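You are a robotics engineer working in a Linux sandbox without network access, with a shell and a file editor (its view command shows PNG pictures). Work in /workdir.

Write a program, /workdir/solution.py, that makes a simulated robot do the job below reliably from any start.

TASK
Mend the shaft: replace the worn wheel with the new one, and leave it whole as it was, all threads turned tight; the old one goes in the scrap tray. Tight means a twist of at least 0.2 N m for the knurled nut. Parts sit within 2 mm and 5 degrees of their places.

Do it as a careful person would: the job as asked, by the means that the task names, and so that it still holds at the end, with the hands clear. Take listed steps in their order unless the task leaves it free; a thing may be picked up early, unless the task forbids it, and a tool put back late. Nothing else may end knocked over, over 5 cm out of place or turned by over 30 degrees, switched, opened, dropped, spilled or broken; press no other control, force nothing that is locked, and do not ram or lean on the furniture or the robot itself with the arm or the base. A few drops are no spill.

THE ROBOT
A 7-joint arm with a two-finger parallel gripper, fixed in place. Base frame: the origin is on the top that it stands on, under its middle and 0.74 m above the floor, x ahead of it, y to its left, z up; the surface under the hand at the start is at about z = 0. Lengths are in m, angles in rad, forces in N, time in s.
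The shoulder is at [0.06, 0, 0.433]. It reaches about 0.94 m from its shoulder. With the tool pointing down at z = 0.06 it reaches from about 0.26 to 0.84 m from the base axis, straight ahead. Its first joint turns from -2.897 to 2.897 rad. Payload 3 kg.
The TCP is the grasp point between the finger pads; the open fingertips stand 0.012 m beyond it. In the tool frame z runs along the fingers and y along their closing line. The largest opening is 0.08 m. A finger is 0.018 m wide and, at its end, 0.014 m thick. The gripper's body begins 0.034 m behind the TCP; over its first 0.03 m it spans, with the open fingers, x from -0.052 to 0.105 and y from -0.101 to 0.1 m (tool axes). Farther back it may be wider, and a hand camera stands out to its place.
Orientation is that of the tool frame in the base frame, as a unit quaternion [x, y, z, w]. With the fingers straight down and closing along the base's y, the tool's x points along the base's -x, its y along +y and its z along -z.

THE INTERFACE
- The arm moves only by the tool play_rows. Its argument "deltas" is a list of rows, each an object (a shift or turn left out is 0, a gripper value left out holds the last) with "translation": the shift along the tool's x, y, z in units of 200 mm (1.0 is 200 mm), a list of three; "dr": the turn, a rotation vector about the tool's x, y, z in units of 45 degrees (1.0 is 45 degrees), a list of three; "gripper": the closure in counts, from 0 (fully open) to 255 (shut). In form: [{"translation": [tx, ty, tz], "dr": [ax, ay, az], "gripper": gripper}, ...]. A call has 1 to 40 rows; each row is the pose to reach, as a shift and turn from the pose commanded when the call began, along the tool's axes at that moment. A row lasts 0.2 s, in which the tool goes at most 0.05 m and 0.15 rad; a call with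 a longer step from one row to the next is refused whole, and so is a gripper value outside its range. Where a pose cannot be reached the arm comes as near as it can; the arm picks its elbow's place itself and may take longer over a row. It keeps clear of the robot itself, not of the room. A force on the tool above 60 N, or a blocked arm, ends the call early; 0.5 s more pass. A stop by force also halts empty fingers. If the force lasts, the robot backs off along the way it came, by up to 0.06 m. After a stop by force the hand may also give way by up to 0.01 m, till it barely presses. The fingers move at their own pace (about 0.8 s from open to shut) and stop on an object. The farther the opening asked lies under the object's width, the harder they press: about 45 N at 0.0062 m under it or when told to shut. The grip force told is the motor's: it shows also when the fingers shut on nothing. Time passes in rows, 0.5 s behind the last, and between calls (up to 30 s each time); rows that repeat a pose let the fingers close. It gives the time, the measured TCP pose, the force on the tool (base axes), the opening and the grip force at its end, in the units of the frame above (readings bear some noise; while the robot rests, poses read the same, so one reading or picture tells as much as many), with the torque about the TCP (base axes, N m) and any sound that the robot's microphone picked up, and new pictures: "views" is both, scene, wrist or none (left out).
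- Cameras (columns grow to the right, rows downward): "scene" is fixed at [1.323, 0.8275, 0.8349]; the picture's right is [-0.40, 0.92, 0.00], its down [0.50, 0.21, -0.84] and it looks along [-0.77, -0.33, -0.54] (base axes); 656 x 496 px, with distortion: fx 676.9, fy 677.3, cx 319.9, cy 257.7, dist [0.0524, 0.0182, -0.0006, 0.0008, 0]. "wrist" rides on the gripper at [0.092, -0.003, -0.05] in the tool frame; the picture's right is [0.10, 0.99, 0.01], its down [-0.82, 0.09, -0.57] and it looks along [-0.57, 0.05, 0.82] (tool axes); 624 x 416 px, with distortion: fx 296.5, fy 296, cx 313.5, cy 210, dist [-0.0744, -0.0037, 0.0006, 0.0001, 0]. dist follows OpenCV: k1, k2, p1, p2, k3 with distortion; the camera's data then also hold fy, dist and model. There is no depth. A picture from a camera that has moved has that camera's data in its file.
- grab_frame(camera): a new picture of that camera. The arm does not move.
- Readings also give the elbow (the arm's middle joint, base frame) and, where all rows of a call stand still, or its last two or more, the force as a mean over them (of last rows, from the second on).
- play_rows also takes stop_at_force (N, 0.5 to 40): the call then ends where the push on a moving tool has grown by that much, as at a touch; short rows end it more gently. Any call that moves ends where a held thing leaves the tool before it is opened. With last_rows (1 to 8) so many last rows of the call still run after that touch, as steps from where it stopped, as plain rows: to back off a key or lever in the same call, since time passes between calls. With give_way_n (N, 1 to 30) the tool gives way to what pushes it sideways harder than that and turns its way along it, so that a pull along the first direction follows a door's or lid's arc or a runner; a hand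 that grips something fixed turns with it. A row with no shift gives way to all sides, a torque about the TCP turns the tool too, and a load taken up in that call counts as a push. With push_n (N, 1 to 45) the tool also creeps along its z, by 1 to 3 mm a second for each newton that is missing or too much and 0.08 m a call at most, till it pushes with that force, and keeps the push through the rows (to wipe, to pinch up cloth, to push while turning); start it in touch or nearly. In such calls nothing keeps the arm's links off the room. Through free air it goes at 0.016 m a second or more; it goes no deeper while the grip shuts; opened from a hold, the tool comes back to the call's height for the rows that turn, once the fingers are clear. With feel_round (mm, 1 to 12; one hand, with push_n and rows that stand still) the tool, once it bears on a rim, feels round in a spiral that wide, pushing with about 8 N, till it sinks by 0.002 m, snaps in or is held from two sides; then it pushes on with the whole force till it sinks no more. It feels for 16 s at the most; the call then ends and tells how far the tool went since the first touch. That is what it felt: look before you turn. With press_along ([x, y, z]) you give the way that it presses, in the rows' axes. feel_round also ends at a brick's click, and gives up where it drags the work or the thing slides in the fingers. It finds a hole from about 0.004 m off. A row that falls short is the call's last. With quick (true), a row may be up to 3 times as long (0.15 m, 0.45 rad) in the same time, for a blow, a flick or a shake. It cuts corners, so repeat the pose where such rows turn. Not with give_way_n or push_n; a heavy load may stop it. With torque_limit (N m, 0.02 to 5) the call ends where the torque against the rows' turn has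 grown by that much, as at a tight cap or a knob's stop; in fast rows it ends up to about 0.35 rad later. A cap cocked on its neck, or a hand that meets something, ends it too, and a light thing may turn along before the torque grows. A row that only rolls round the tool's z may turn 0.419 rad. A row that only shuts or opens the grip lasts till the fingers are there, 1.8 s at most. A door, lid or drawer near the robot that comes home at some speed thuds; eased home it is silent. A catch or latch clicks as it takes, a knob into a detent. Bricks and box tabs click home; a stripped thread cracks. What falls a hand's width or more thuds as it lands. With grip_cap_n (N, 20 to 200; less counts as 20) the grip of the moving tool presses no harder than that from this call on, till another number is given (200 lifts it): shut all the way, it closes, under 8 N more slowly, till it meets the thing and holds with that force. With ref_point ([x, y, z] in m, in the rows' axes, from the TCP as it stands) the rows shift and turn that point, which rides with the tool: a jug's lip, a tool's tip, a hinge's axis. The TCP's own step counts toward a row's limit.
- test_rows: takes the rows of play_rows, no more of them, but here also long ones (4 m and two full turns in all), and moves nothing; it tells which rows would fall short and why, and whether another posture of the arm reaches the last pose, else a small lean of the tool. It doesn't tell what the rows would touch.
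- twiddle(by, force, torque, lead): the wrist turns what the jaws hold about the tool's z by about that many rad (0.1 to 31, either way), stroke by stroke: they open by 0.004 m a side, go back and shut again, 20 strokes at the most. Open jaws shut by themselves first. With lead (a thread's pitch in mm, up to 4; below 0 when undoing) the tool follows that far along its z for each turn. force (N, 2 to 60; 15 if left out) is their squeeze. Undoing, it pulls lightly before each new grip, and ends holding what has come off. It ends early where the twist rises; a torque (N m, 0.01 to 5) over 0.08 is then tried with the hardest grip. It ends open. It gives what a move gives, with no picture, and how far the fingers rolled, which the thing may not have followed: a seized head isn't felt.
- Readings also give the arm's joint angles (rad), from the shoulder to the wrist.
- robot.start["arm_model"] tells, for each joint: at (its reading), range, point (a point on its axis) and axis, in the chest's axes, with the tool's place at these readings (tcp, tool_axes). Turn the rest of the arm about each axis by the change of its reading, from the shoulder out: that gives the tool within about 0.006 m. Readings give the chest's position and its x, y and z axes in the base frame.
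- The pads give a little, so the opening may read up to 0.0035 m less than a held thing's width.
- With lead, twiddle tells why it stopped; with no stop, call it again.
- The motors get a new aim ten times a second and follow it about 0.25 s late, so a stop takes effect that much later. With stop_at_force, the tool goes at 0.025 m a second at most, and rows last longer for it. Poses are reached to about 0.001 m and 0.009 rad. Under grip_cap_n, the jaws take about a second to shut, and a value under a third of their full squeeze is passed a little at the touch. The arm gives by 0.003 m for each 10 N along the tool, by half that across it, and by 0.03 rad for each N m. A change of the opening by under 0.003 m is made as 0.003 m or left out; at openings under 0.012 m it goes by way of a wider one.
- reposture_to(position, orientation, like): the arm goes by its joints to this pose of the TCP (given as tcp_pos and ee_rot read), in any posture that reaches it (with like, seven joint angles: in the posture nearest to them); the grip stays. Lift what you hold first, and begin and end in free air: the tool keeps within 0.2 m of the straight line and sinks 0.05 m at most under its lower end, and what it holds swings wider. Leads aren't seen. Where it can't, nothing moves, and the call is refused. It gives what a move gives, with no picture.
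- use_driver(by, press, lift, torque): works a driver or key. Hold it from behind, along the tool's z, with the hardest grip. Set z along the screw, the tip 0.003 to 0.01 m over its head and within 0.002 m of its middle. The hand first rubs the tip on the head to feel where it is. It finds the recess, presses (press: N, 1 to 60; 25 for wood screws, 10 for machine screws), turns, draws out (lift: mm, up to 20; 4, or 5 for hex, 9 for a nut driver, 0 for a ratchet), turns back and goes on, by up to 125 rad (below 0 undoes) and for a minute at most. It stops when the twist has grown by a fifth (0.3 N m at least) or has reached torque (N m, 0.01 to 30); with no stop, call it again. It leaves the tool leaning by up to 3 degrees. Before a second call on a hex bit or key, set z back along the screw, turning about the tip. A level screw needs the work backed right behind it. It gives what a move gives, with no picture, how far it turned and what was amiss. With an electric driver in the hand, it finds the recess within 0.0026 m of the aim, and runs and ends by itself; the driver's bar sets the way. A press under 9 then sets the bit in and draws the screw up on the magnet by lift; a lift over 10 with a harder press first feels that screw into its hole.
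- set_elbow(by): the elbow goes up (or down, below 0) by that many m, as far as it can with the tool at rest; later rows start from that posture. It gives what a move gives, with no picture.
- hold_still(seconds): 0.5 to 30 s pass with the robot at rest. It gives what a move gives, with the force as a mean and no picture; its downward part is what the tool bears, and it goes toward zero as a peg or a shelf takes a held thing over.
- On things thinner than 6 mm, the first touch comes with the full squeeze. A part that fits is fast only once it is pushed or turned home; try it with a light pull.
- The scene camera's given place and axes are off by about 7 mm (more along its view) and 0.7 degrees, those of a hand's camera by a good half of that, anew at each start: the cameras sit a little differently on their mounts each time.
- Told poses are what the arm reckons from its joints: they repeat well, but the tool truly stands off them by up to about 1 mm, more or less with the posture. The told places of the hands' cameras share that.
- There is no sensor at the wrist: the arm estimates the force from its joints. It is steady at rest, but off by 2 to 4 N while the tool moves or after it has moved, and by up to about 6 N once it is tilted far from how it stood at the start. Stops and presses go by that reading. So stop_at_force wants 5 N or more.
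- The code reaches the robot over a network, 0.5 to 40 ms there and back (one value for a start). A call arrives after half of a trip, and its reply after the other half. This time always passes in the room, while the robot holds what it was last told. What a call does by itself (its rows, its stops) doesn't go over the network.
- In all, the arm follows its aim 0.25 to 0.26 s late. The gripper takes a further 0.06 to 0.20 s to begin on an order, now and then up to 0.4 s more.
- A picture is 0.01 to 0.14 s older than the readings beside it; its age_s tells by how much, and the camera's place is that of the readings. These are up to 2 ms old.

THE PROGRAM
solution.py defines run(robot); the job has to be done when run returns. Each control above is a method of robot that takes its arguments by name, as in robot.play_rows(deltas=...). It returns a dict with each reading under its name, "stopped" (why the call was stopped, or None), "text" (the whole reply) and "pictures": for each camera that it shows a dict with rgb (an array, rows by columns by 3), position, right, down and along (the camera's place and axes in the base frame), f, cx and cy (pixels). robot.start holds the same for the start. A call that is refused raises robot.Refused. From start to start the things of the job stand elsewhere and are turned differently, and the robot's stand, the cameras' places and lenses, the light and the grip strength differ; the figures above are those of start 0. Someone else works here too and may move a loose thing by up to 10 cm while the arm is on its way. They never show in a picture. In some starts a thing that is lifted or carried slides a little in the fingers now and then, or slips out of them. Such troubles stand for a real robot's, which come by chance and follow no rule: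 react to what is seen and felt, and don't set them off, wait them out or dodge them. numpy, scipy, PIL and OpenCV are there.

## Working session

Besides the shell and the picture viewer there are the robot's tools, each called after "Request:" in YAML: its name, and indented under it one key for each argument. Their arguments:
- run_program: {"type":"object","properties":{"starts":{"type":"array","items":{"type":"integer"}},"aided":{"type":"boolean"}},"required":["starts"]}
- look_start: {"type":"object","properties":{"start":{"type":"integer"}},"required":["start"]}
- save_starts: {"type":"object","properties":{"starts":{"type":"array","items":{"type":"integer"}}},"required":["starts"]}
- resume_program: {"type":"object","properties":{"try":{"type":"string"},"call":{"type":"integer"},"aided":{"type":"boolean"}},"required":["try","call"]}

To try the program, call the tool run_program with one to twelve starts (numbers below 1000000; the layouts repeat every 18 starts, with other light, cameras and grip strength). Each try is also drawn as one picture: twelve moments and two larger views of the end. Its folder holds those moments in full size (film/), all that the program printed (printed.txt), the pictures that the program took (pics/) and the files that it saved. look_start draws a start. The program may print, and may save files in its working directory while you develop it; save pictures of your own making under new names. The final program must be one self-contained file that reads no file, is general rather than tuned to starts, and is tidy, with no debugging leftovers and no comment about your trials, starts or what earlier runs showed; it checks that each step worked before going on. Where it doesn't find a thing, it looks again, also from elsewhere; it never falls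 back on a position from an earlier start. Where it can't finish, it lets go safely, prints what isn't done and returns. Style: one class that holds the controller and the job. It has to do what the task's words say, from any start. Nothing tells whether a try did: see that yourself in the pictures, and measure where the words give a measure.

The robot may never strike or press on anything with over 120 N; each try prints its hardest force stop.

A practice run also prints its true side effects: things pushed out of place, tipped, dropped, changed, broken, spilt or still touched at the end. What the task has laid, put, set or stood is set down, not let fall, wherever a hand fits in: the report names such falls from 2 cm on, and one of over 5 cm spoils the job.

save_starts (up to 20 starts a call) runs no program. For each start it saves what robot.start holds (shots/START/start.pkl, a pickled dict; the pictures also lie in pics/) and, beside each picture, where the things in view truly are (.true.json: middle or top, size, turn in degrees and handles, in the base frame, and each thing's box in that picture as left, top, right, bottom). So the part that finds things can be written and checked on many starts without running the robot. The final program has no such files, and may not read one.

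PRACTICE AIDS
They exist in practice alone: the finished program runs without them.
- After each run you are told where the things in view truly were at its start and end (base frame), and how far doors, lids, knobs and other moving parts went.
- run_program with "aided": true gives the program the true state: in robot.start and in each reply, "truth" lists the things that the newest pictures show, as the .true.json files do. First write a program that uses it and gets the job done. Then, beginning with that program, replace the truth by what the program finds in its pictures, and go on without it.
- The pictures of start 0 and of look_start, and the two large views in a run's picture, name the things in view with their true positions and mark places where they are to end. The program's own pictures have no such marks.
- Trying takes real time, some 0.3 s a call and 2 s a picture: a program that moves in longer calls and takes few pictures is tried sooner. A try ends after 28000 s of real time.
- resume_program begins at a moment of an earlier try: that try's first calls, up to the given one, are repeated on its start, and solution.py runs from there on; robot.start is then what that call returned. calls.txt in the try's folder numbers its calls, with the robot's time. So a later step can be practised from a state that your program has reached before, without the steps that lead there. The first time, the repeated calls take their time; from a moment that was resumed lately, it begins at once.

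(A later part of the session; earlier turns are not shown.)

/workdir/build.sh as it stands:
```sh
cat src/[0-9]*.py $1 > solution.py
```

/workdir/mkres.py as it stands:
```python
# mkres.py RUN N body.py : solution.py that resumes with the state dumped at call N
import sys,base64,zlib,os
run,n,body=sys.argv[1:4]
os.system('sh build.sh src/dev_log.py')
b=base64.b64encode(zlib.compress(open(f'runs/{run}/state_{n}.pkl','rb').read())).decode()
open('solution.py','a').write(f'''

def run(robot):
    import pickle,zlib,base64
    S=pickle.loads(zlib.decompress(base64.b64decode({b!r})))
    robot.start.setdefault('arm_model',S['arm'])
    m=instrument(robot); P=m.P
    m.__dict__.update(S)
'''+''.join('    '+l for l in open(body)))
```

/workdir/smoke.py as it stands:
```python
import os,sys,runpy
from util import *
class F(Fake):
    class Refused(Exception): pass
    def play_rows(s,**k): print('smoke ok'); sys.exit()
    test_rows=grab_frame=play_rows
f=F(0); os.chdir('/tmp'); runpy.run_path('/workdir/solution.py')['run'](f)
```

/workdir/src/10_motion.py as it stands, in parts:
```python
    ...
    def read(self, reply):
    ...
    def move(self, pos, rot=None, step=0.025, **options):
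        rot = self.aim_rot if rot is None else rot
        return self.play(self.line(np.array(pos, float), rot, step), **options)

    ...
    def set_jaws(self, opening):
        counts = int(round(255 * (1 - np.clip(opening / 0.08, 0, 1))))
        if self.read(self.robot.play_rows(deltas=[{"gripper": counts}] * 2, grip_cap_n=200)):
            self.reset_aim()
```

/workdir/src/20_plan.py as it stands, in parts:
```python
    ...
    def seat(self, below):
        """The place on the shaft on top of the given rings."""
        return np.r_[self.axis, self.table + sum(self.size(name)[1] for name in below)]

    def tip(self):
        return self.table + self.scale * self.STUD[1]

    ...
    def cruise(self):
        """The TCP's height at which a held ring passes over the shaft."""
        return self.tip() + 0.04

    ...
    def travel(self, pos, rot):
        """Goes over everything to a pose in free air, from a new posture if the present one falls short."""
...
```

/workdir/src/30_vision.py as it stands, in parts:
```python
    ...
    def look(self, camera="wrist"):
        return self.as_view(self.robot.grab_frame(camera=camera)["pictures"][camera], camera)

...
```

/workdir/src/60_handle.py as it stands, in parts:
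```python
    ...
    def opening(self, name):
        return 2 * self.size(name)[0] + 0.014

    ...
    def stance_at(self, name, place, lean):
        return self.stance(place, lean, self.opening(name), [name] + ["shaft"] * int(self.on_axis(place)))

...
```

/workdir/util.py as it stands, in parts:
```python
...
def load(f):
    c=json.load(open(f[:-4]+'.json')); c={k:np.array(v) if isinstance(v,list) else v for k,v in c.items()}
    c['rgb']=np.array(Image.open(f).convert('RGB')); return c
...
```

```bash
cd /workdir && sed -n 255,291p src/30_vision.py; sed -n 1,12p src/40_find.py; ls runs; ls runs/022_start2
```

```text
        strength = strength[np.arange(len(best)), best]
        return pixels + offsets[best, None] * normals, normals, np.clip((strength - 4) / 16, 0, 1)

    def fit_rims(self, views, model, guess, spread, reaches):
        """Fits values to the edges in the views; model(values) gives layers, place, axes, mount.

        Returns the values and the share of the rims that lie on an edge.
        """
        def world(values):
            layers, place, axes, mount = model(values)
            return self.rims(layers)[0] @ axes.T + place, mount

        def misses(values):
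            points, mount = world(values)
            return np.concatenate([((self.project(view, points[seen], mount) - pixels) * normals).sum(1)
                                   for view, seen, pixels, normals, _ in found])

        values = np.array(guess, float)
        for reach in reaches:
            layers, place, axes, self.mount = model(values)
            local, tangents = self.rims(layers)
            points, found = world(values)[0], []
            for view in views:
                bare = dict(view, hand=view["hand"][:3] + (None,))
                toward = (self.camera(view)[0] - points) @ axes
                seen = self.uncovered(local, toward, layers) & self.in_sight(bare, points, 0.001)
                if seen.any():
                    found.append((view, seen, *self.edges_near(view, points[seen],
                                                               tangents[seen] @ axes.T, reach)))
            if not found:
                return values, 0.0
            strength = np.concatenate([entry[4] for entry in found])
            weight = np.sqrt(strength / (1 + (2 * misses(values) / reach) ** 4)) / 2
            values = least_squares(lambda v: np.r_[weight * misses(v), (v - guess) / spread], values,
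                                   x_scale=spread, method="lm", max_nfev=4 * len(values) + 4).x
        return values, np.mean(strength * (np.abs(misses(values)) < 0.8))

    # ---------------------------------------------------------- finding things

    def spot_shaft(self, views, middle, reach, step):
        places = self.grid(middle, reach, step)
        distance = np.linalg.norm((places - self.shoulder)[:, :2], axis=1)
        places = places[(distance > 0.2) & (distance < 0.9) & (places[:, 0] > -0.2)]
        return self.best_place(views, self.layers(self.stack, nut_gap=0.002),
                               (self.PLATE[1], "green"), places)

    def place_shaft(self, views):
        """Narrows down the shaft's place and the camera's mount by where each view shows the shaft."""
        lift = 0.1 * self.UP
002_start11
003_start11
004_start11
005_start11
006_start11
007_start7
007_start8
011_start0
011_start1
011_start10
011_start12
011_start2
011_start3
011_start4
011_start5
011_start6
011_start7
011_start8
011_start9
012_start1
012_start4
013_start1
013_start4
014_start4
015_start4
016_start10
016_start2
016_start7
016_start8
017_start10
018_start2
019_start13
019_start2
019_start3
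019_start6
019_start7
019_start9
020_start15
020_start16
020_start5
020_start7
021_start16
021_start5
021_start7
022_start2
022_start3
022_start6
022_start8
calls.txt
data.pkl
film
film.png
log.txt
pics
printed.txt
solution.py
state_0.pkl
state_100.pkl
state_116.pkl
state_132.pkl
state_245.pkl
state_39.pkl
state_84.pkl
```

```bash
cd /workdir && cat src/dev_drop.py; cat t_ask.py t_ask2.py ddata.py
```

```text
def run(robot):
    m=instrument(robot); P=m.P
    rng=np.random.default_rng(int(abs(robot.start['pictures']['wrist']['f'])*100))
    m.persist(m.survey); m.persist(m.undo_nut)
    for n in ['collar','bearing','spacer','worn wheel']: m.persist(m.lay_aside,n)
    names=['nut','collar','bearing','spacer','worn wheel','new wheel']
    TN={'nut':'knurled nut','collar':'end collar','bearing':'ball bearing','spacer':'brass spacer'}
    kinds=rng.permutation(['stand','stand','stand_near','stand_near','plate_edge','drop'])
    def mess(n,kind):
        P('MESS',n,kind)
        lean=np.radians(-20) if 'stand' in kind else 0.0 if kind=='drop' else m.LEAN
        m.pick_up(n,lean); R_,t=m.size(n)
        for k in range(200):
            a=rng.uniform(0,6.3)
            if k==150 and kind!='drop': kind='stand'
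            if kind=='stand':
                p=m.bare[rng.integers(len(m.bare))].copy()
                if np.linalg.norm(p[:2]-m.axis)>.3: continue
            elif kind=='stand_near':
                p=np.r_[m.axis,m.table]+m.heading(a)*rng.uniform(.042,.1) if rng.random()<.6 else np.r_[m.tray[0],m.table]+m.heading(a)*rng.uniform(.07,.12)
                if m.within(p,m.axis,m.plate_yaw,m.PLATE+.005): p[2]+=.008
            elif kind=='plate_edge':
                O=m.outline(m.axis,m.plate_yaw,m.PLATE+.006,[m.table+.014]); p=O[rng.integers(len(O))]
            else:
                O=m.outline(*m.tray,[m.table+.05]); p=O[rng.integers(len(O))]
            l=np.radians(58) if 'stand' in kind else lean
            if 'stand' in kind: p[2]+=max(R_-.008,.008)
            if min(np.linalg.norm(q[:2]-p[:2]) for q in m.loose.values())<.07: continue
            merit,rot=m.stance_at(n,p,l)
            if merit>.4: break
        m.require(rot is not None,'no spot')
        m.travel(m.grip_point(p,rot)+.03*m.UP,rot)
        m.move(m.grip_point(p,rot),step=.004,stop_at_force=7)
        m.release(n); m.loose[n]=p; m.move_to_height(.1,step=.01)
    for n,kind in zip(names,kinds):
        if n not in m.loose: continue
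        try: mess(n,kind)
        except (RuntimeError,robot.Refused) as e:
            print(n,e); m.held=None; m.set_jaws(.08)
    m.rise(); m.set_jaws(.08); m.dump()
    import pickle
    strip=lambda V:[{k:(np.uint8(v+.5) if k=='rgb' else v) for k,v in w.items() if k!='tones'} for w in V]
    D={'over':strip(m.overview(m.axis)[0]),'state':{k:v for k,v in m.__dict__.items() if k not in('robot','T') and not callable(v)},'kinds':dict(zip(names,map(str,kinds)))}
    for n in names:
        try:
            p=np.r_[np.array(m.T[TN.get(n,n)][0])+rng.uniform(-.02,.02,2),m.tip()+.045]; V=[]
            for sw in m.SIDES:
                m.hover(m.into_band(p,(.3,.72)),0.0,sw); V.append(m.look())
            D[n]=(p,strip(V),m.T[TN.get(n,n)])
        except (RuntimeError,robot.Refused) as e: print(n,e)
    pickle.dump(D,open('data.pkl','wb'))
from ddata import *
import time
ims=[];L=[];G={}
for r,m,D in sets():
    for n in NAMES:
        p=m.loose.get(n)
        if p is None: continue
        if n in D and r[-2:] in('t2','t3'): p=centre(D,n)[0]
        k=min((k for k in NAMES if k in D),key=lambda k:np.linalg.norm(D[k][0][:2]-p[:2])); V=D[k][1]; d=np.linalg.norm(D[k][0][:2]-p[:2])
        t=time.time(); pose,sc=m.spot_askew(V,n,p,.06); G[r,n]=(pose,sc)
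        print(r[-7:],n,D['kinds'][n],'off %.2f'%d,'sc %.2f'%sc,((pose[:2]-p[:2])*1e3).round(),'z %.3f'%(pose[2]+m.size(n)[1]/2),np.degrees(pose[3:]).round(),'%.0fs'%(time.time()-t))
        f,th,sp=m.facing(V[0],n,pose[None]); R_=m.size(n)[0]
        ims.append(crop(m,V[0],pose[:3],h=32,draw=np.vstack([(f+R_*sp)[0],(f+th+R_*sp)[0]]))); L.append('%.2f'%sc)
mont(ims,10,'v/a.png',labels=L); pickle.dump(G,open('v/askew.pkl','wb'))
from ddata import *
import time
G=pickle.load(open('v/askew.pkl','rb'))
for r,m,D in sets():
    for n in NAMES:
        if (r,n) in G: m.loose[n]=G[r,n][0][:3]
    if r[-2:]=='t2': m.loose['bearing']=centre(D,'bearing')[0]
    out=[]
    for n in NAMES:
        t=time.time(); P,S=m.ring_map(D['over'],n,m.axis,.5,.003,m.SLANTS[:10]); S=S.max(0)
        near=np.linalg.norm((P-m.loose[n])[:,:2],axis=1)<.03; f=np.argmax(S*~near)
        out.append('%s%s %.2f/%.2f@%.2f %.0fs'%(n[:3],'*' if G[r,n][0][4]>.5 else '',S[near].max(),S[f],np.linalg.norm(P[f,:2]-m.axis),time.time()-t))
    print(r,' | '.join(out))
from util import *
import importlib,solution
from solution import ShaftMender
NAMES=['nut','collar','bearing','spacer','worn wheel','new wheel']
def sets():
    for f in sorted(glob.glob('runs/*/data.pkl')):
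        D=pickle.load(open(f,'rb')); s=int(f.split('start')[1].split('/')[0])
        m=ShaftMender(Fake(s)); m.__dict__.update(D['state'])
        def fix(V):
            for v in V: v['rgb']=v['rgb'].astype(np.float32); v['tones']=m.tones(v['rgb'])
            return V
        fix(D['over'])
        for n in NAMES:
            if n in D: fix(D[n][1])
        yield f.split('/')[1],m,D
def centre(D,n):
    t=D[n][2]; return np.r_[t[0],np.mean(t[1])],t[2]
def crop(m,v,p,h=36,k=2,draw=None):
    u=m.project(v,p[None])[0]; im=cv2.getRectSubPix(np.uint8(np.clip(v['rgb'][:,:,::-1]*1.3,0,255)),(2*h,2*h),tuple(map(float,u)))
    im=cv2.resize(im,None,fx=k,fy=k,interpolation=cv2.INTER_CUBIC)
    if draw is not None:
        for q in (m.project(v,draw)-u+h)*k: cv2.circle(im,tuple(np.int32(q)),0,(0,255,0),-1)
    return im
if __name__=='__main__':
    ims=[];L=[]
    for r,m,D in sets():
        for n in NAMES:
            if n in D:
                c,t=centre(D,n); ims+=[crop(m,D[n][1][0],c)]; L+=['%s %s'%(r[-2:],t)]
    mont(ims,9,'v/a.png',labels=L)
```

View /workdir/start0/pics/000_scene.png

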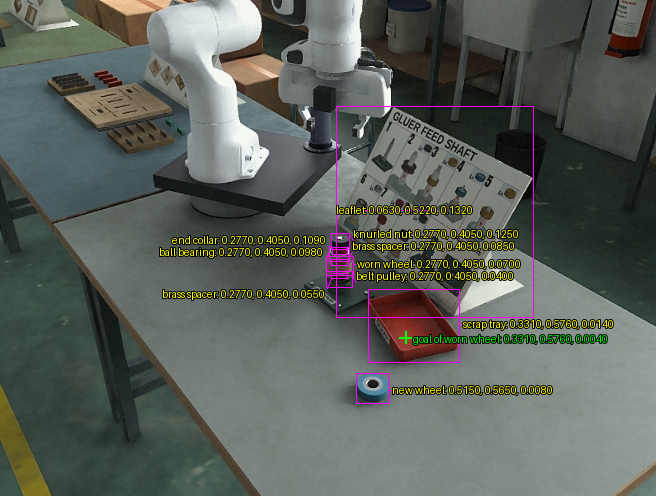

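```bash
cd /workdir && python3 - <<'E'
import json,glob,collections
C=collections.Counter()
for s in range(80):
    f=glob.glob(f'shots/{s}/pics/*scene*.true.json')
    if not f: print(s,'none'); continue
    T=json.load(open(f[0]))
    T=T if isinstance(T,list) else T.get('things',T)
    L=[(t['centre'][2],t['name']) for t in T if 'centre' in t and t['name'] not in('leaflet','scrap tray','new wheel')]
    C[tuple(n for z,n in sorted(L))]+=1
for k,v in C.items(): print(v,k)
E
sh build.sh src/dev_log.py && python3 smoke.py
```

```text
67 ('belt pulley', 'brass spacer', 'worn wheel', 'brass spacer', 'ball bearing', 'end collar', 'knurled nut')
13 ('belt pulley', 'worn wheel', 'brass spacer', 'ball bearing', 'end collar', 'knurled nut')
smoke ok
```

Request:
run_program:
  starts: [2,10,17,14]
  aided: true

```text
start 2: the program ran to its end; ended at 751 s after 325 calls; force stops 0; side effects: none; picture: runs/023_start2/film.png
truly, at the start (base frame, m): belt pulley middle [0.24, -0.387, 0.039], turned 127.0 degrees; brass spacer middle [0.24, -0.387, 0.053], turned 127.0 degrees; new wheel middle [0.198, -0.302, 0.008], turned 160.0 degrees; brass spacer middle [0.24, -0.387, 0.082], turned 127.0 degrees; ball bearing middle [0.24, -0.387, 0.094], turned 127.0 degrees; end collar middle [0.24, -0.387, 0.106], turned 127.0 degrees; knurled nut middle [0.24, -0.387, 0.119], turned -142.0 degrees; worn wheel middle [0.24, -0.387, 0.067], turned 127.0 degrees; scrap tray top [0.04, -0.266, 0.004], turned 139.0 degrees; leaflet middle [0.068, -0.597, 0.133], turned 129.0 degrees; scrap tray middle [0.04, -0.266, 0.014], turned 139.0 degrees
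truly, at the end (base frame, m): belt pulley middle [0.24, -0.387, 0.039], turned 127.0 degrees; brass spacer middle [0.24, -0.387, 0.053], turned 127.0 degrees; new wheel middle [0.239, -0.387, 0.067], turned 130.0 degrees; brass spacer middle [0.24, -0.388, 0.082], turned 128.0 degrees; ball bearing middle [0.24, -0.388, 0.094], turned 128.0 degrees; end collar middle [0.239, -0.387, 0.106], turned 128.0 degrees; knurled nut middle [0.24, -0.387, 0.119], turned 89.0 degrees; worn wheel middle [0.039, -0.267, 0.012], turned 70.0 degrees; scrap tray top [0.04, -0.266, 0.004], turned 139.0 degrees
The shaft is mended.

start 10: the program ran to its end; ended at 994 s after 562 calls; force stops 0; side effects: none; picture: runs/023_start10/film.png
truly, at the start (base frame, m): belt pulley middle [0.486, 0.196, 0.034], turned 9.0 degrees; brass spacer middle [0.486, 0.196, 0.048], turned 9.0 degrees; new wheel middle [0.549, 0.303, 0.003], turned -47.0 degrees; brass spacer middle [0.486, 0.196, 0.078], turned 9.0 degrees; ball bearing middle [0.486, 0.196, 0.091], turned 9.0 degrees; end collar middle [0.486, 0.196, 0.102], turned 9.0 degrees; knurled nut middle [0.486, 0.196, 0.115], turned 9.0 degrees; worn wheel middle [0.486, 0.196, 0.063], turned 9.0 degrees; scrap tray top [0.696, 0.298, -0.002], turned 15.0 degrees; leaflet middle [0.399, 0.46, 0.134], turned 14.0 degrees; scrap tray middle [0.696, 0.298, 0.008], turned 15.0 degrees
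truly, at the end (base frame, m): belt pulley middle [0.486, 0.196, 0.034], turned 9.0 degrees; brass spacer middle [0.486, 0.196, 0.048], turned 9.0 degrees; new wheel middle [0.486, 0.196, 0.063], turned -104.0 degrees; brass spacer middle [0.486, 0.196, 0.078], turned 9.0 degrees; ball bearing middle [0.486, 0.196, 0.091], turned 9.0 degrees; end collar middle [0.486, 0.196, 0.102], turned 9.0 degrees; knurled nut middle [0.486, 0.196, 0.115], turned -60.0 degrees; worn wheel middle [0.692, 0.298, 0.007], turned -65.0 degrees; scrap tray top [0.697, 0.298, -0.002], turned 15.0 degrees; leaflet middle [0.399, 0.46, 0.134], turned 14.0 degrees
Trouble: the new wheel slipped out of the fingers.
Trouble: the new wheel does not go on.
Trouble: the new wheel slipped out of the fingers.
Trouble: the new wheel does not go on.
The shaft is mended.

start 17: the program ran to its end; ended at 788 s after 501 calls; force stops 2, the hardest at 124 N; side effects: none; picture: runs/023_start17/film.png
truly, at the start (base frame, m): belt pulley middle [0.444, 0.042, 0.035], turned -166.0 degrees; brass spacer middle [0.444, 0.042, 0.049], turned -166.0 degrees; new wheel middle [0.429, -0.049, 0.003], turned 170.0 degrees; brass spacer middle [0.444, 0.042, 0.08], turned -166.0 degrees; ball bearing middle [0.444, 0.042, 0.093], turned -166.0 degrees; end collar middle [0.444, 0.042, 0.104], turned -166.0 degrees; knurled nut middle [0.444, 0.042, 0.119], turned 66.0 degrees; worn wheel middle [0.444, 0.042, 0.065], turned -166.0 degrees; scrap tray top [0.255, -0.069, -0.002], turned -162.0 degrees; leaflet middle [0.591, -0.23, 0.13], turned -164.0 degrees; scrap tray middle [0.255, -0.069, 0.007], turned -162.0 degrees
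truly, at the end (base frame, m): belt pulley middle [0.444, 0.042, 0.035], turned -166.0 degrees; new wheel middle [0.444, 0.042, 0.065], turned 94.0 degrees; brass spacer middle [0.443, 0.042, 0.08], turned -92.0 degrees; ball bearing middle [0.444, 0.042, 0.102], turned -159.0 degrees; end collar middle [0.613, 0.051, 0.0], turned 163.0 degrees; knurled nut middle [0.554, 0.191, 0.001], turned 57.0 degrees; worn wheel middle [0.256, -0.068, 0.007], turned 178.0 degrees; scrap tray top [0.255, -0.069, -0.002], turned -162.0 degrees; scrap tray middle [0.255, -0.069, 0.007], turned -162.0 degrees; leaflet middle [0.591, -0.23, 0.13], turned -164.0 degrees
Trouble: the bearing slipped out of the fingers.
Trouble: the worn wheel slipped out of the fingers.
Trouble: the bearing is not on its seat.
Trouble: the bearing is not on its seat.
Trouble: the bearing is not on its seat.
Trouble: the bearing slipped out of the fingers.
Not done: fit the bearing; fit the collar; turn the nut tight; check the tray.

start 14: the program ran to its end; ended at 668 s after 298 calls; force stops 0; side effects: none; picture: runs/023_start14/film.png
truly, at the start (base frame, m): belt pulley middle [0.388, -0.132, 0.036], turned 174.0 degrees; brass spacer middle [0.388, -0.132, 0.051], turned 174.0 degrees; new wheel middle [0.323, -0.036, 0.004], turned 131.0 degrees; brass spacer middle [0.388, -0.132, 0.082], turned 174.0 degrees; ball bearing middle [0.388, -0.132, 0.095], turned 174.0 degrees; end collar middle [0.388, -0.132, 0.106], turned 174.0 degrees; knurled nut middle [0.388, -0.132, 0.122], turned -125.0 degrees; worn wheel middle [0.388, -0.132, 0.066], turned 174.0 degrees
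truly, at the end (base frame, m): belt pulley middle [0.389, -0.132, 0.036], turned 174.0 degrees; brass spacer middle [0.389, -0.133, 0.051], turned 173.0 degrees; new wheel middle [0.389, -0.132, 0.066], turned 27.0 degrees; brass spacer middle [0.389, -0.132, 0.082], turned 155.0 degrees; ball bearing middle [0.389, -0.132, 0.095], turned 174.0 degrees; end collar middle [0.388, -0.133, 0.106], turned 171.0 degrees; knurled nut middle [0.388, -0.132, 0.12], turned -16.0 degrees; worn wheel middle [0.176, -0.19, 0.008], turned 92.0 degrees; scrap tray top [0.167, -0.187, -0.001], turned 160.0 degrees
The shaft is mended.
```

```bash
cd /workdir && grep -n "STOP" runs/023_start17/log.txt | grep -v "force on the tool changed" | cut -c1-330 | head -30; grep -n "!!!\|STATE" runs/023_start17/log.txt
```

```text
132:      #78 twiddle 0 {'by': -9.42477796076938} t 262.9 [0.4444, 0.0427, 0.1379] F [0.2, 0.4, -0.7] w 0.0347 31.6 j [-0.87  0.44  0.76  2.64 -1.06  0.35 -3.4 ] STOP: it has come off its thread and is still held ['fingers rolled: -3.665']
195:      #114 play_rows 13 {'stop_at_force': 40} t 317.2 [0.4451, 0.0424, 0.1287] F [0.6, 1.1, 0.1] w 0.0109 40.4 j [-0.01  0.57  0.12  2.15 -0.06  1.2   0.05] STOP: stopped in row 5: the held thing left the tool; the commanded pose is now the measured one 
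199:      #115 play_rows 3  t 318.2 [0.4451, 0.0423, 0.1288] F [1.2, 1.1, -0.5] w 0.0109 40.3 j [-0.01  0.57  0.12  2.16 -0.06  1.19  0.05] STOP: stopped in row 3: the force on the tool passed its limit at 71 N (the readings are from after the stop); the commanded pose is now the measured one 
335:      #191 play_rows 28  t 427.4 [0.4958, 0.1666, 0.1803] F [1.0, 0.2, 0.1] w 0.0197 0.1 j [ 0.14  0.44  0.22  2.15 -0.1   1.02  0.08] STOP: stopped in row 13: the held thing left the tool; the commanded pose is now the measured one ['heard: thud']
776:      #436 play_rows 10 {'stop_at_force': 40} t 717.0 [0.4452, 0.0424, 0.1403] F [0.5, 0.3, 1.6] w 0.0109 39.8 j [ 0.08  0.54  0.03  2.16 -0.02  1.23  0.01] STOP: stopped in row 5: the held thing left the tool; the commanded pose is now the measured one 
780:      #437 play_rows 2  t 718.0 [0.4458, 0.0428, 0.1452] F [-0.9, 0.2, 0.6] w 0.0 31.3 j [ 0.08  0.52  0.03  2.17 -0.02  1.22  0.01] STOP: stopped in row 2: the force on the tool passed its limit at 124 N (the readings are from after the stop); the commanded pose is now the measured one 
821:      #462 play_rows 10 {'stop_at_force': 40} t 743.9 [0.4462, 0.0425, 0.1439] F [-0.8, -0.2, 0.8] w 0.0 21.2 j [ 0.07  0.54  0.04  2.16 -0.02  1.23  0.02] STOP: stopped in row 5: the held thing left the tool; the commanded pose is now the measured one 
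2:STATE 0
72:STATE 39
154:STATE 90
184:STATE 106
198:!!! Trouble: the bearing slipped out of the fingers.
257:STATE 147
286:STATE 163
336:!!! Trouble: the worn wheel slipped out of the fingers.
456:STATE 257
532:STATE 295
571:STATE 315
611:!!! Trouble: the bearing is not on its seat.
674:!!! Trouble: the bearing is not on its seat.
737:!!! Trouble: the bearing is not on its seat.
779:!!! Trouble: the bearing slipped out of the fingers.
824:!!! Trouble: the bearing slipped out of the fingers.
889:!!! Trouble: the bearing is not on its seat.
892:STATE 500
895:!!! Not done: fit the bearing; fit the collar; turn the nut tight; check the tray.
```

```bash
cd /workdir && sed -n '184,215p' runs/023_start17/log.txt | cut -c1-260; echo ...; sed -n '235,258p' runs/023_start17/log.txt | cut -c1-220;  echo ...; sed -n '590,612p' runs/023_start17/log.txt | cut -c1-260
```

```text
STATE 106
>> pick_off_shaft [bearing [0.4437 0.042  0.0878]]
  = stance_at [bearing [0.4437 0.042  0.0878] 0.7854] -> [2.8250 arr(3, 3)] 0.2s  swing -0 
      #107 test_rows every row is in reach
      #108 play_rows 13  t 309.1 [0.4447, 0.0426, 0.169] F [0.2, 0.7, 0.1] w 0.0435 0.2 j [-0.02  0.47  0.13  2.18 -0.05  1.27  0.04]  
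      #109 play_rows 2 {'grip_cap_n': 200} t 310.2 [0.4451, 0.0426, 0.1691] F [0.2, 0.8, 0.1] w 0.0547 0.0 j [-0.02  0.48  0.13  2.18 -0.05  1.27  0.04]  
>> grasp [bearing [0.4437 0.042  0.0878] arr(3, 3)]
      #110 play_rows 1  t 310.9 [0.4452, 0.0426, 0.1637] F [-1.3, 1.3, 0.1] w 0.0547 0.0 j [-0.02  0.49  0.13  2.18 -0.05  1.26  0.04]  
      #111 play_rows 12 {'stop_at_force': 10} t 313.9 [0.4454, 0.0422, 0.1046] F [1.0, 1.3, 0.3] w 0.0547 0.0 j [-0.01  0.63  0.11  2.13 -0.07  1.16  0.05]  
      #112 play_rows 2 {'grip_cap_n': 200} t 315.2 [0.4451, 0.0425, 0.1045] F [1.2, 1.6, 0.7] w 0.0394 40.0 j [-0.01  0.64  0.11  2.13 -0.07  1.17  0.06]  
      #113 play_rows 1  t 315.9 [0.4451, 0.0425, 0.1045] F [4.4, 1.9, -10.5] w 0.0394 39.9 j [-0.01  0.64  0.11  2.13 -0.07  1.17  0.06]  
      #114 play_rows 13 {'stop_at_force': 40} t 317.2 [0.4451, 0.0424, 0.1287] F [0.6, 1.1, 0.1] w 0.0109 40.4 j [-0.01  0.57  0.12  2.15 -0.06  1.2   0.05] STOP: stopped in row 5: the held thing left the tool; the commanded pose is now the measured one 
  XX grasp the bearing slipped out of the fingers
  XX pick_off_shaft the bearing slipped out of the fingers
!!! Trouble: the bearing slipped out of the fingers.
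      #115 play_rows 3  t 318.2 [0.4451, 0.0423, 0.1288] F [1.2, 1.1, -0.5] w 0.0109 40.3 j [-0.01  0.57  0.12  2.16 -0.06  1.19  0.05] STOP: stopped in row 3: the force on the tool passed its limit at 71 N (the readings are from after the stop); the commanded
>> take_stock []
      #116 play_rows 2 {'grip_cap_n': 200} t 319.8 [0.4449, 0.0425, 0.1292] F [-0.5, 0.8, -0.8] w 0.0796 0.0 j [-0.01  0.56  0.12  2.16 -0.06  1.19  0.05]  
      #117 test_rows every row is in reach
      #118 play_rows 10  t 322.4 [0.4438, 0.042, 0.1738] F [-2.1, 0.7, -0.2] w 0.0796 0.0 j [-0.02  0.14  0.12  2.76 -0.08  0.24  0.05]  
      #119 grab_frame 
      pic 18
        TRUTH ball bearing [0.444, 0.042] [0.088, 0.102] 2
  = fit_ring [view bearing [0.4437 0.042  0.0893] [0.0003 0.0003 0.0030 0.0100 0.0100]] -> [[0.4437 0.0424 0.0892] [0.0004 0.004  1.    ] 0.6069] 0.0s   
  = ring_on_shaft [view bearing [boss pulley lower spacer worn wheel spacer]] -> 0.0013 0.1s   
      #120 test_rows every row is in reach
      #121 play_rows 10  t 325.0 [0.3987, -0.0908, 0.4003] F [0.2, -1.0, 0.1] w 0.0796 0.0 j [-0.22 -0.29 -0.04  2.42 -0.01  1.44  0.  ]  
      #122 grab_frame 
      pic 19
      #123 test_rows every row is in reach
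      #124 play_rows 5  t 326.6 [0.5004, -0.0211, 0.4005] F [-0.1, -0.6, -0.1] w 0.0796 0.0 j [-0.11 -0.21  0.06  2.36  0.01  1.13 -0.01]  
      #125 grab_frame 
...
      #135 play_rows 1  t 337.0 [0.4455, 0.0421, 0.1631] F [0.5, -0.2, 0.2] w 0.0547 0.0 j [-0.01  0.49  0.12  2.17 -0.05  1.27  0.04]  
      #136 play_rows 12 {'stop_at_force': 10} t 339.9 [0.446, 0.0418, 0.1057] F [-0.7, -0.8, 0.5] w 0.0547 0.0 j [-0.    0.64  0.1   2.13 -0.07  1.18  0.05]  
      #137 play_rows 2 {'grip_cap_n': 200} t 341.7 [0.4457, 0.0426, 0.1059] F [-0.7, -0.8, 0.4] w 0.0388 39.7 j [ 0.    0.64  0.1   2.13 -0.07  1.18  0.05]  
      #138 play_rows 1  t 342.4 [0.4457, 0.0426, 0.106] F [2.9, -0.5, -10.8] w 0.0388 39.5 j [ 0.    0.64  0.1   2.13 -0.07  1.18  0.05]  
      #139 play_rows 13 {'stop_at_force': 40} t 345.5 [0.4456, 0.0426, 0.1686] F [0.8, -1.1, 0.0] w 0.0388 39.4 j [-0.01  0.48  0.12  2.17 -0.05  1.28  0.04]  
>> park []
  = stance_at [bearing [ 0.5737 -0.048  -0.005 ] 0.7854] -> [1.8288 arr(3, 3)] 0.1s  swing 45 
>> set_down [[ 0.5737 -0.048  -0.005 ] arr(3, 3)]
      #140 test_rows every row is in reach
      #141 play_rows 12  t 348.6 [0.575, -0.0467, 0.059] F [0.3, -3.5, -0.1] w 0.0388 39.5 j [ 0.    0.93  0.05  1.68 -0.5   1.25 -0.3 ]  
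      #142 play_rows 1  t 349.3 [0.5754, -0.0468, 0.0568] F [0.8, -2.9, -0.7] w 0.0388 39.2 j [ 0.    0.94  0.05  1.68 -0.5   1.25 -0.3 ]  
      #143 play_rows 8 {'stop_at_force': 8} t 351.4 [0.5752, -0.0471, 0.0189] F [-0.7, -1.1, -0.6] w 0.0388 39.3 j [ 0.01  1.03  0.04  1.62 -0.51  1.22 -0.29]  
      #144 play_rows 11 {'stop_at_force': 7} t 353.4 [0.5756, -0.0465, 0.0116] F [0.5, -0.8, -0.2] w 0.0388 39.6 j [ 0.01  1.05  0.04  1.6  -0.51  1.22 -0.28] STOP: stopped in row 7: the force on the tool changed by as m
      #145 play_rows 2 {'grip_cap_n': 200} t 354.5 [0.5756, -0.0465, 0.0116] F [0.5, -0.8, -0.8] w 0.0547 0.0 j [ 0.01  1.05  0.04  1.6  -0.51  1.22 -0.28]  
      #146 play_rows 4  t 355.9 [0.5747, -0.0468, 0.0564] F [0.2, -1.2, 0.0] w 0.0547 0.0 j [ 0.01  0.94  0.05  1.68 -0.5   1.25 -0.3 ]  
      #147 grab_frame 
      pic 23
        TRUTH ball bearing [0.574, -0.048] [-0.006, 0.006] 0
  = spot_ring [[view] bearing [ 0.5737 -0.048  -0.005 ] 0.0150 0.0015] -> [[ 0.5737 -0.048  -0.005 ] 0.7352] 0.0s   
  = fit_ring [view bearing [ 0.5737 -0.048  -0.005 ] [0.0030 0.0030 0.0003 0.0100 0.0100]] -> [[ 0.5742 -0.0472 -0.0051] [0.0003 0.0004 1.    ] 0.6062] 0.0s   
  = persist [lay_aside bearing] -> True 3.3s   
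>> persist [lay_aside spacer]
STATE 147
>> pick_off_shaft [spacer [0.4437 0.042  0.0742]]
...
      #326 test_rows every row is in reach
      #327 play_rows 14  t 598.8 [0.4454, 0.0422, 0.1617] F [0.2, -0.9, -1.3] w 0.0388 39.9 j [ 0.15  0.49 -0.04  2.17  0.02  1.26 -0.01]  
      #328 grab_frame 
      pic 54
        TRUTH ball bearing [0.443, 0.042] [0.144, 0.156] 0
  = fit_ring [view bearing [0.4433 0.042  0.1436] [0.0040 0.0040 0.0040 0.1000 0.1000]] -> [[0.4432 0.0425 0.1439] [ 0.0133 -0.0253  0.9996] 0.6763] 0.0s   
  = ring_in_hand [] -> [[-0.0022  0.0003 -0.0178] -0.0104 0.6777 0.6763] 0.1s   ring at [0.4432 0.0425 0.1439]
      #329 play_rows 1  t 599.6 [0.4457, 0.0414, 0.1591] F [0.3, -1.0, -0.9] w 0.0388 40.1 j [ 0.15  0.5  -0.04  2.17  0.01  1.26 -0.02]  
      #330 play_rows 21 {'stop_at_force': 10} t 603.1 [0.4462, 0.0421, 0.123] F [0.1, -1.5, -1.0] w 0.0388 39.8 j [ 0.14  0.59 -0.03  2.14  0.02  1.2  -0.02] STOP: stopped in row 15: the force on the tool changed by as much as was asked; the commanded pose now
      #331 play_rows 1  t 603.8 [0.4462, 0.0421, 0.123] F [-1.3, -0.6, 9.9] w 0.0388 40.2 j [ 0.14  0.59 -0.03  2.14  0.02  1.2  -0.02]  
      #332 play_rows 10 {'stop_at_force': 40} t 606.3 [0.4485, 0.043, 0.1023] F [-6.4, 0.0, 37.8] w 0.0391 39.8 j [ 0.14  0.65 -0.03  2.11  0.02  1.17 -0.02]  
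      #333 play_rows 1  t 607.0 [0.4485, 0.043, 0.1023] F [5.8, 1.4, -3.9] w 0.0391 40.4 j [ 0.14  0.64 -0.03  2.12  0.02  1.16 -0.02]  
      #334 play_rows 2 {'grip_cap_n': 200} t 608.8 [0.4486, 0.043, 0.1023] F [-2.0, -0.8, -0.2] w 0.0541 0.0 j [ 0.14  0.64 -0.03  2.12  0.02  1.17 -0.02]  
      #335 play_rows 14 {'stop_at_force': 15} t 612.1 [0.4455, 0.042, 0.1687] F [-1.0, -0.9, 0.0] w 0.0541 0.1 j [ 0.14  0.47 -0.03  2.18  0.01  1.28 -0.01]  
      #336 test_rows every row is in reach
      #337 play_rows 7  t 614.1 [0.4431, 0.0418, 0.173] F [-0.4, -0.8, -0.4] w 0.0541 0.0 j [ 0.14  0.14 -0.02  2.76  0.03  0.23 -0.03]  
      #338 grab_frame 
      pic 55
        TRUTH ball bearing [0.444, 0.042] [0.095, 0.11] 4
  = fit_ring [view bearing [0.4437 0.042  0.0953] [0.0003 0.0003 0.0030 0.0100 0.0100]] -> [[0.4437 0.0422 0.0956] [-0.0016  0.0013  1.    ] 0.4667] 0.0s   
  = ring_on_shaft [view bearing [boss pulley lower spacer new wheel spacer]] -> 0.0078 0.1s   
!!! Trouble: the bearing is not on its seat.
>> take_stock []
```

```bash
cd /workdir && sed -n '765,782p' runs/023_start17/log.txt | cut -c1-260; for s in 2 10 14; do echo start $s; grep -A22 "lower_over_shaft \[bearing" runs/023_start$s/log.txt | grep "play_rows\|ring_on" | sed -E 's/j \[[^]]*\]//' | cut -c1-200; done
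```

```text
  = spot_ring [[view view view view] worn wheel [ 0.2562 -0.0674 -0.001 ] 0.0090 0.0030] -> [[ 0.2562 -0.0674 -0.001 ] 0.8326] 0.0s   
>> pick_off_shaft [bearing [0.4437 0.042  0.1014]]
  = stance_at [bearing [0.4437 0.042  0.1014] 0.7854] -> [2.8250 arr(3, 3)] 0.1s  swing -0 
      #429 test_rows every row is in reach
      #430 play_rows 10  t 709.2 [0.4457, 0.0421, 0.1689] F [-0.4, -0.5, 1.2] w 0.0799 0.0 j [ 0.08  0.48  0.03  2.17 -0.01  1.29  0.  ]  
      #431 play_rows 2 {'grip_cap_n': 200} t 710.5 [0.4455, 0.0419, 0.1689] F [-0.2, 0.1, 0.7] w 0.0541 0.0 j [ 0.08  0.47  0.03  2.17 -0.02  1.28  0.01]  
>> grasp [bearing [0.4437 0.042  0.1014] arr(3, 3)]
      #432 play_rows 1  t 711.2 [0.4456, 0.0419, 0.1637] F [-0.8, -0.1, 1.3] w 0.0541 0.0 j [ 0.08  0.49  0.03  2.17 -0.02  1.27  0.01]  
      #433 play_rows 10 {'stop_at_force': 10} t 713.8 [0.4455, 0.0424, 0.1183] F [0.3, -0.1, 1.4] w 0.0541 0.1 j [ 0.08  0.6   0.03  2.14 -0.02  1.19  0.02]  
      #434 play_rows 2 {'grip_cap_n': 200} t 715.1 [0.4455, 0.0426, 0.1184] F [0.2, 0.0, 1.8] w 0.0388 40.1 j [ 0.08  0.6   0.03  2.14 -0.02  1.19  0.02]  
      #435 play_rows 1  t 715.8 [0.4455, 0.0426, 0.1184] F [3.5, 0.2, -8.8] w 0.0388 39.5 j [ 0.08  0.6   0.03  2.14 -0.02  1.19  0.02]  
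      #436 play_rows 10 {'stop_at_force': 40} t 717.0 [0.4452, 0.0424, 0.1403] F [0.5, 0.3, 1.6] w 0.0109 39.8 j [ 0.08  0.54  0.03  2.16 -0.02  1.23  0.01] STOP: stopped in row 5: the held thing left the tool; the commanded pose is now the measured one 
  XX grasp the bearing slipped out of the fingers
  XX pick_off_shaft the bearing slipped out of the fingers
!!! Trouble: the bearing slipped out of the fingers.
      #437 play_rows 2  t 718.0 [0.4458, 0.0428, 0.1452] F [-0.9, 0.2, 0.6] w 0.0 31.3 j [ 0.08  0.52  0.03  2.17 -0.02  1.22  0.01] STOP: stopped in row 2: the force on the tool passed its limit at 124 N (the readings are from after the stop); the commanded p
>> take_stock []
      #438 play_rows 2 {'grip_cap_n': 200} t 719.7 [0.4446, 0.0424, 0.1414] F [-0.8, -0.5, 1.8] w 0.0799 0.0 j [ 0.08  0.53  0.03  2.17 -0.01  1.22  0.01]  
start 2
      #241 play_rows 14  t 502.8 [0.24, -0.3891, 0.1603] F [1.5, 0.5, -0.3] w 0.0367 67.8   
      #243 play_rows 1  t 503.6 [0.2401, -0.3887, 0.159] F [2.3, 0.2, -0.1] w 0.0367 67.9   
      #244 play_rows 21 {'stop_at_force': 10} t 507.3 [0.2404, -0.3891, 0.1218] F [2.1, -0.5, -2.1] w 0.0367 66.9  STOP: stopped in row 15: the force on the tool changed by as much as was asked; the c
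      #245 play_rows 1  t 508.0 [0.2404, -0.3891, 0.1218] F [0.6, 2.7, 9.2] w 0.0367 67.8   
      #246 play_rows 9 {'stop_at_force': 40} t 510.4 [0.2408, -0.3901, 0.103] F [-1.8, 10.0, 38.0] w 0.037 66.9   
      #247 play_rows 1  t 511.1 [0.2408, -0.3901, 0.103] F [3.2, -3.7, -3.1] w 0.0367 67.5   
      #248 play_rows 2 {'grip_cap_n': 200} t 512.6 [0.2408, -0.39, 0.1029] F [0.1, -0.6, -1.0] w 0.0528 0.1   
      #249 play_rows 14 {'stop_at_force': 15} t 516.0 [0.2396, -0.389, 0.1691] F [0.6, -1.0, -2.3] w 0.0528 0.1   
      #251 play_rows 7  t 518.1 [0.2402, -0.3876, 0.1725] F [0.2, -2.0, 0.8] w 0.0528 0.1   
  = ring_on_shaft [view bearing [boss pulley lower spacer new wheel spacer]] -> -0.0012 0.1s   
start 10
      #461 play_rows 15  t 732.0 [0.4866, 0.1965, 0.1569] F [-2.9, -0.5, -1.4] w 0.0378 37.7   
      #463 play_rows 1  t 732.8 [0.4865, 0.195, 0.1544] F [-2.9, 0.1, -1.3] w 0.0378 38.2   
      #464 play_rows 21 {'stop_at_force': 10} t 736.4 [0.4872, 0.1961, 0.1178] F [-2.6, 1.3, -1.6] w 0.0378 38.1  STOP: stopped in row 15: the force on the tool changed by as much as was asked; the co
      #465 play_rows 1  t 737.1 [0.4872, 0.1961, 0.1178] F [-4.5, -1.2, 10.9] w 0.0378 38.0   
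      #466 play_rows 10 {'stop_at_force': 40} t 739.6 [0.4879, 0.1965, 0.0991] F [-11.8, -4.4, 39.4] w 0.038 37.5   
      #467 play_rows 1  t 740.3 [0.4879, 0.1965, 0.0992] F [0.2, 1.9, -2.7] w 0.038 38.0   
      #468 play_rows 2 {'grip_cap_n': 200} t 742.0 [0.4879, 0.1965, 0.0991] F [-3.3, -0.5, -0.9] w 0.0529 0.1   
      #469 play_rows 13 {'stop_at_force': 15} t 745.1 [0.4865, 0.1957, 0.1639] F [-2.3, -0.5, -4.1] w 0.0529 0.0   
      #471 play_rows 7  t 747.1 [0.485, 0.1952, 0.1678] F [-2.1, -0.5, 0.2] w 0.0529 0.1   
  = ring_on_shaft [view bearing [boss pulley lower spacer new wheel spacer]] -> -0.0002 0.1s   
start 14
      #217 play_rows 17  t 434.7 [0.3909, -0.1334, 0.1633] F [-0.4, 0.2, 0.2] w 0.0389 31.7   
      #219 play_rows 1  t 435.5 [0.3913, -0.1335, 0.1612] F [-1.0, 0.5, -0.4] w 0.0389 32.0   
      #220 play_rows 22 {'stop_at_force': 10} t 440.6 [0.3917, -0.1337, 0.1032] F [-1.5, 1.5, 1.2] w 0.039 32.5  STOP: stopped in row 22: the force on the tool changed by as much as was asked; the com
      #221 play_rows 1  t 441.3 [0.3918, -0.1338, 0.1031] F [-5.0, 2.6, 15.6] w 0.039 31.7   
      #222 play_rows 3 {'stop_at_force': 40} t 442.5 [0.3922, -0.1338, 0.1025] F [-10.8, 4.9, 43.1] w 0.039 31.5   
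      #223 play_rows 1  t 443.2 [0.3918, -0.1336, 0.1029] F [0.8, -1.5, 1.6] w 0.039 31.8   
      #224 play_rows 2 {'grip_cap_n': 200} t 444.8 [0.3914, -0.1336, 0.1024] F [-1.3, 0.9, 0.0] w 0.055 0.0   
      #225 play_rows 14 {'stop_at_force': 15} t 448.1 [0.3916, -0.1334, 0.1703] F [0.0, 0.6, -0.1] w 0.055 0.1   
      #227 play_rows 7  t 450.2 [0.389, -0.1324, 0.1748] F [-1.0, -0.3, -0.2] w 0.055 0.1   
  = ring_on_shaft [view bearing [boss pulley lower spacer new wheel spacer]] -> -0.0003 0.1s   
```

```bash
cd /workdir && cat > b1.py <<'E'
name='bearing'; place=m.seat(m.stack[:-1])
def tr():
    m.look(); return m.T.get('ball bearing')
rot=m.stance_at(name,place,0.0)[1]
m.travel(np.r_[m.axis,m.cruise()],rot); m.set_jaws(m.opening(name))
z=place[2]+.011
m.move(np.r_[m.axis,z],step=.005,stop_at_force=10); print('at',m.pos,z,m.stopped[:30],m.scale,m.tip())
m.set_jaws(0); print(m.width,m.force,tr())
def go(dz):
    m.read(robot.play_rows(deltas=[{'translation':[0,0,-dz/.2]}]*3))
for k in range(16):
    go(.002); print(k,m.pos,m.force,m.torque,m.width,tr() if k%3==2 else '',m.stopped[:40])
    if m.stopped: break
m.set_jaws(.06)
E
python3 mkres.py 023_start17 106 b1.py
```

```text
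(no output)
```

Request:
resume_program:
  try: "023_start17"
  call: 106
  aided: true

```text
start 17: the program crashed; ended at 321 s after 12 calls; force stops 0; side effects: gs bearing is still touched; picture: runs/024_start17/film.png
truly, at the start (base frame, m): belt pulley middle [0.444, 0.042, 0.035], turned -166.0 degrees; brass spacer middle [0.444, 0.042, 0.049], turned -166.0 degrees; new wheel middle [0.429, -0.049, 0.003], turned 170.0 degrees; brass spacer middle [0.444, 0.042, 0.08], turned -166.0 degrees; ball bearing middle [0.444, 0.042, 0.093], turned -166.0 degrees; end collar middle [0.444, 0.042, 0.104], turned -166.0 degrees; knurled nut middle [0.444, 0.042, 0.119], turned 66.0 degrees; worn wheel middle [0.444, 0.042, 0.065], turned -166.0 degrees; scrap tray top [0.255, -0.069, -0.002], turned -162.0 degrees; leaflet middle [0.591, -0.23, 0.13], turned -164.0 degrees; scrap tray middle [0.255, -0.069, 0.007], turned -162.0 degrees
truly, at the end (base frame, m): belt pulley middle [0.444, 0.042, 0.035], turned -166.0 degrees; new wheel middle [0.429, -0.049, 0.003], turned 170.0 degrees; brass spacer middle [0.444, 0.042, 0.08], turned -166.0 degrees; ball bearing middle [0.443, 0.042, 0.093], turned -165.0 degrees; end collar middle [0.613, 0.051, 0.0], turned 163.0 degrees; knurled nut middle [0.554, 0.191, 0.001], turned 57.0 degrees; worn wheel middle [0.444, 0.042, 0.065], turned -166.0 degrees; scrap tray middle [0.255, -0.069, 0.007], turned -162.0 degrees; leaflet middle [0.591, -0.23, 0.13], turned -164.0 degrees
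at [0.4438 0.0421 0.0985] 0.09882802672906014  1.0068126008629035 0.12890598084426663
0.0398 [1.6 2.9 0.2] ([0.444, 0.042], [0.087, 0.099], 0)
0 [0.4437 0.0423 0.0986] [ 2.3  3.4 -5.6] [-0.33  0.07  0.09] 0.0398  
1 [0.4437 0.0423 0.0986] [  3.2   3.5 -12. ] [-0.24  0.07  0.03] 0.0398  
2 [0.4437 0.0423 0.0986] [  4.7   3.8 -18.1] [-0.22  0.05  0.02] 0.0398 ([0.444, 0.042], [0.087, 0.099], 0) 
3 [0.4433 0.042  0.0994] [  4.7   3.8 -21.2] [-0.13  0.01 -0.11] 0.0394  
Traceback (most recent call last):
  File "solution.py", line 1508, in run
    go(.002); print(k,m.pos,m.force,m.torque,m.width,tr() if k%3==2 else '',m.stopped[:40])
              ~~~~~^^^^^^^^^^^^^^^^^^^^^^^^^^^^^^^^^^^^^^^^^^^^^^^^^^^^^^^^^^^^^^^^^^^^^^^^
  File "solution.py", line 1436, in note
    if st['said']<7 or 'Trouble' not in a[0]: builtins.print(*a)
                       ^^^^^^^^^^^^^^^^^^^^^
TypeError: argument of type 'int' is not iterable
```

```bash
cd /workdir && sed -i "s/'Trouble' not in a\[0\]/'Trouble' not in str(a[0])/" src/dev_log.py && python3 mkres.py 023_start17 106 b1.py
```

```text
(no output)
```

Request:
resume_program:
  try: "023_start17"
  call: 106
  aided: true

```text
start 17: the program ran to its end; ended at 328 s after 20 calls; force stops 0; side effects: the hand isn't clear of gs bearing; picture: runs/025_start17/film.png
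truly, at the start (base frame, m): belt pulley middle [0.444, 0.042, 0.035], turned -166.0 degrees; brass spacer middle [0.444, 0.042, 0.049], turned -166.0 degrees; new wheel middle [0.429, -0.049, 0.003], turned 170.0 degrees; brass spacer middle [0.444, 0.042, 0.08], turned -166.0 degrees; ball bearing middle [0.444, 0.042, 0.093], turned -166.0 degrees; end collar middle [0.444, 0.042, 0.104], turned -166.0 degrees; knurled nut middle [0.444, 0.042, 0.119], turned 66.0 degrees; worn wheel middle [0.444, 0.042, 0.065], turned -166.0 degrees; scrap tray top [0.255, -0.069, -0.002], turned -162.0 degrees; leaflet middle [0.591, -0.23, 0.13], turned -164.0 degrees; scrap tray middle [0.255, -0.069, 0.007], turned -162.0 degrees
truly, at the end (base frame, m): belt pulley middle [0.444, 0.042, 0.035], turned -166.0 degrees; new wheel middle [0.429, -0.049, 0.003], turned 170.0 degrees; brass spacer middle [0.444, 0.042, 0.08], turned -166.0 degrees; ball bearing middle [0.443, 0.042, 0.095], turned -160.0 degrees; end collar middle [0.613, 0.051, 0.0], turned 163.0 degrees; knurled nut middle [0.554, 0.191, 0.001], turned 57.0 degrees; worn wheel middle [0.444, 0.042, 0.065], turned -166.0 degrees; scrap tray middle [0.255, -0.069, 0.007], turned -162.0 degrees; leaflet middle [0.591, -0.23, 0.13], turned -164.0 degrees
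at [0.4437 0.0421 0.0984] 0.09882802672906014  1.0068126008629035 0.12890598084426663
0.0398 [1.6 2.9 0.2] ([0.444, 0.042], [0.087, 0.099], 0)
0 [0.4436 0.0423 0.0985] [ 2.1  3.4 -5.5] [-0.37  0.03 -0.01] 0.0398  
1 [0.4436 0.0423 0.0985] [  3.5   3.7 -12.5] [-0.24  0.05  0.04] 0.0398  
2 [0.4436 0.0423 0.0985] [  5.    4.  -18.3] [-0.26  0.07  0.04] 0.0398 ([0.444, 0.042], [0.087, 0.099], 0) 
3 [0.4432 0.0421 0.0998] [  4.7   3.9 -21.3] [-0.13  0.01 -0.11] 0.0394  
4 [0.4428 0.042  0.101 ] [  5.3   3.7 -21.8] [-0.11  0.   -0.19] 0.0394  
5 [0.4427 0.0424 0.1042] [ -0.6   1.9 -20.1] [-0.27 -0.05 -0.3 ] 0.0388 ([0.443, 0.042], [0.088, 0.1], 1) 
6 [0.4425 0.0425 0.1061] [  1.1   2.1 -22.5] [-0.18 -0.04 -0.19] 0.0388  
7 [0.4429 0.0424 0.1082] [  0.5   2.2 -21.3] [-0.33 -0.06 -0.29] 0.0388  
8 [0.4428 0.0422 0.11  ] [  0.9   2.5 -21. ] [-0.23 -0.16 -0.24] 0.0384 ([0.443, 0.042], [0.089, 0.101], 0) 
9 [0.4436 0.0425 0.1194] [0.1 0.8 0.8] [ 0.03  0.08 -0.09] 0.0241  stopped in row 3: the held thing left th
```

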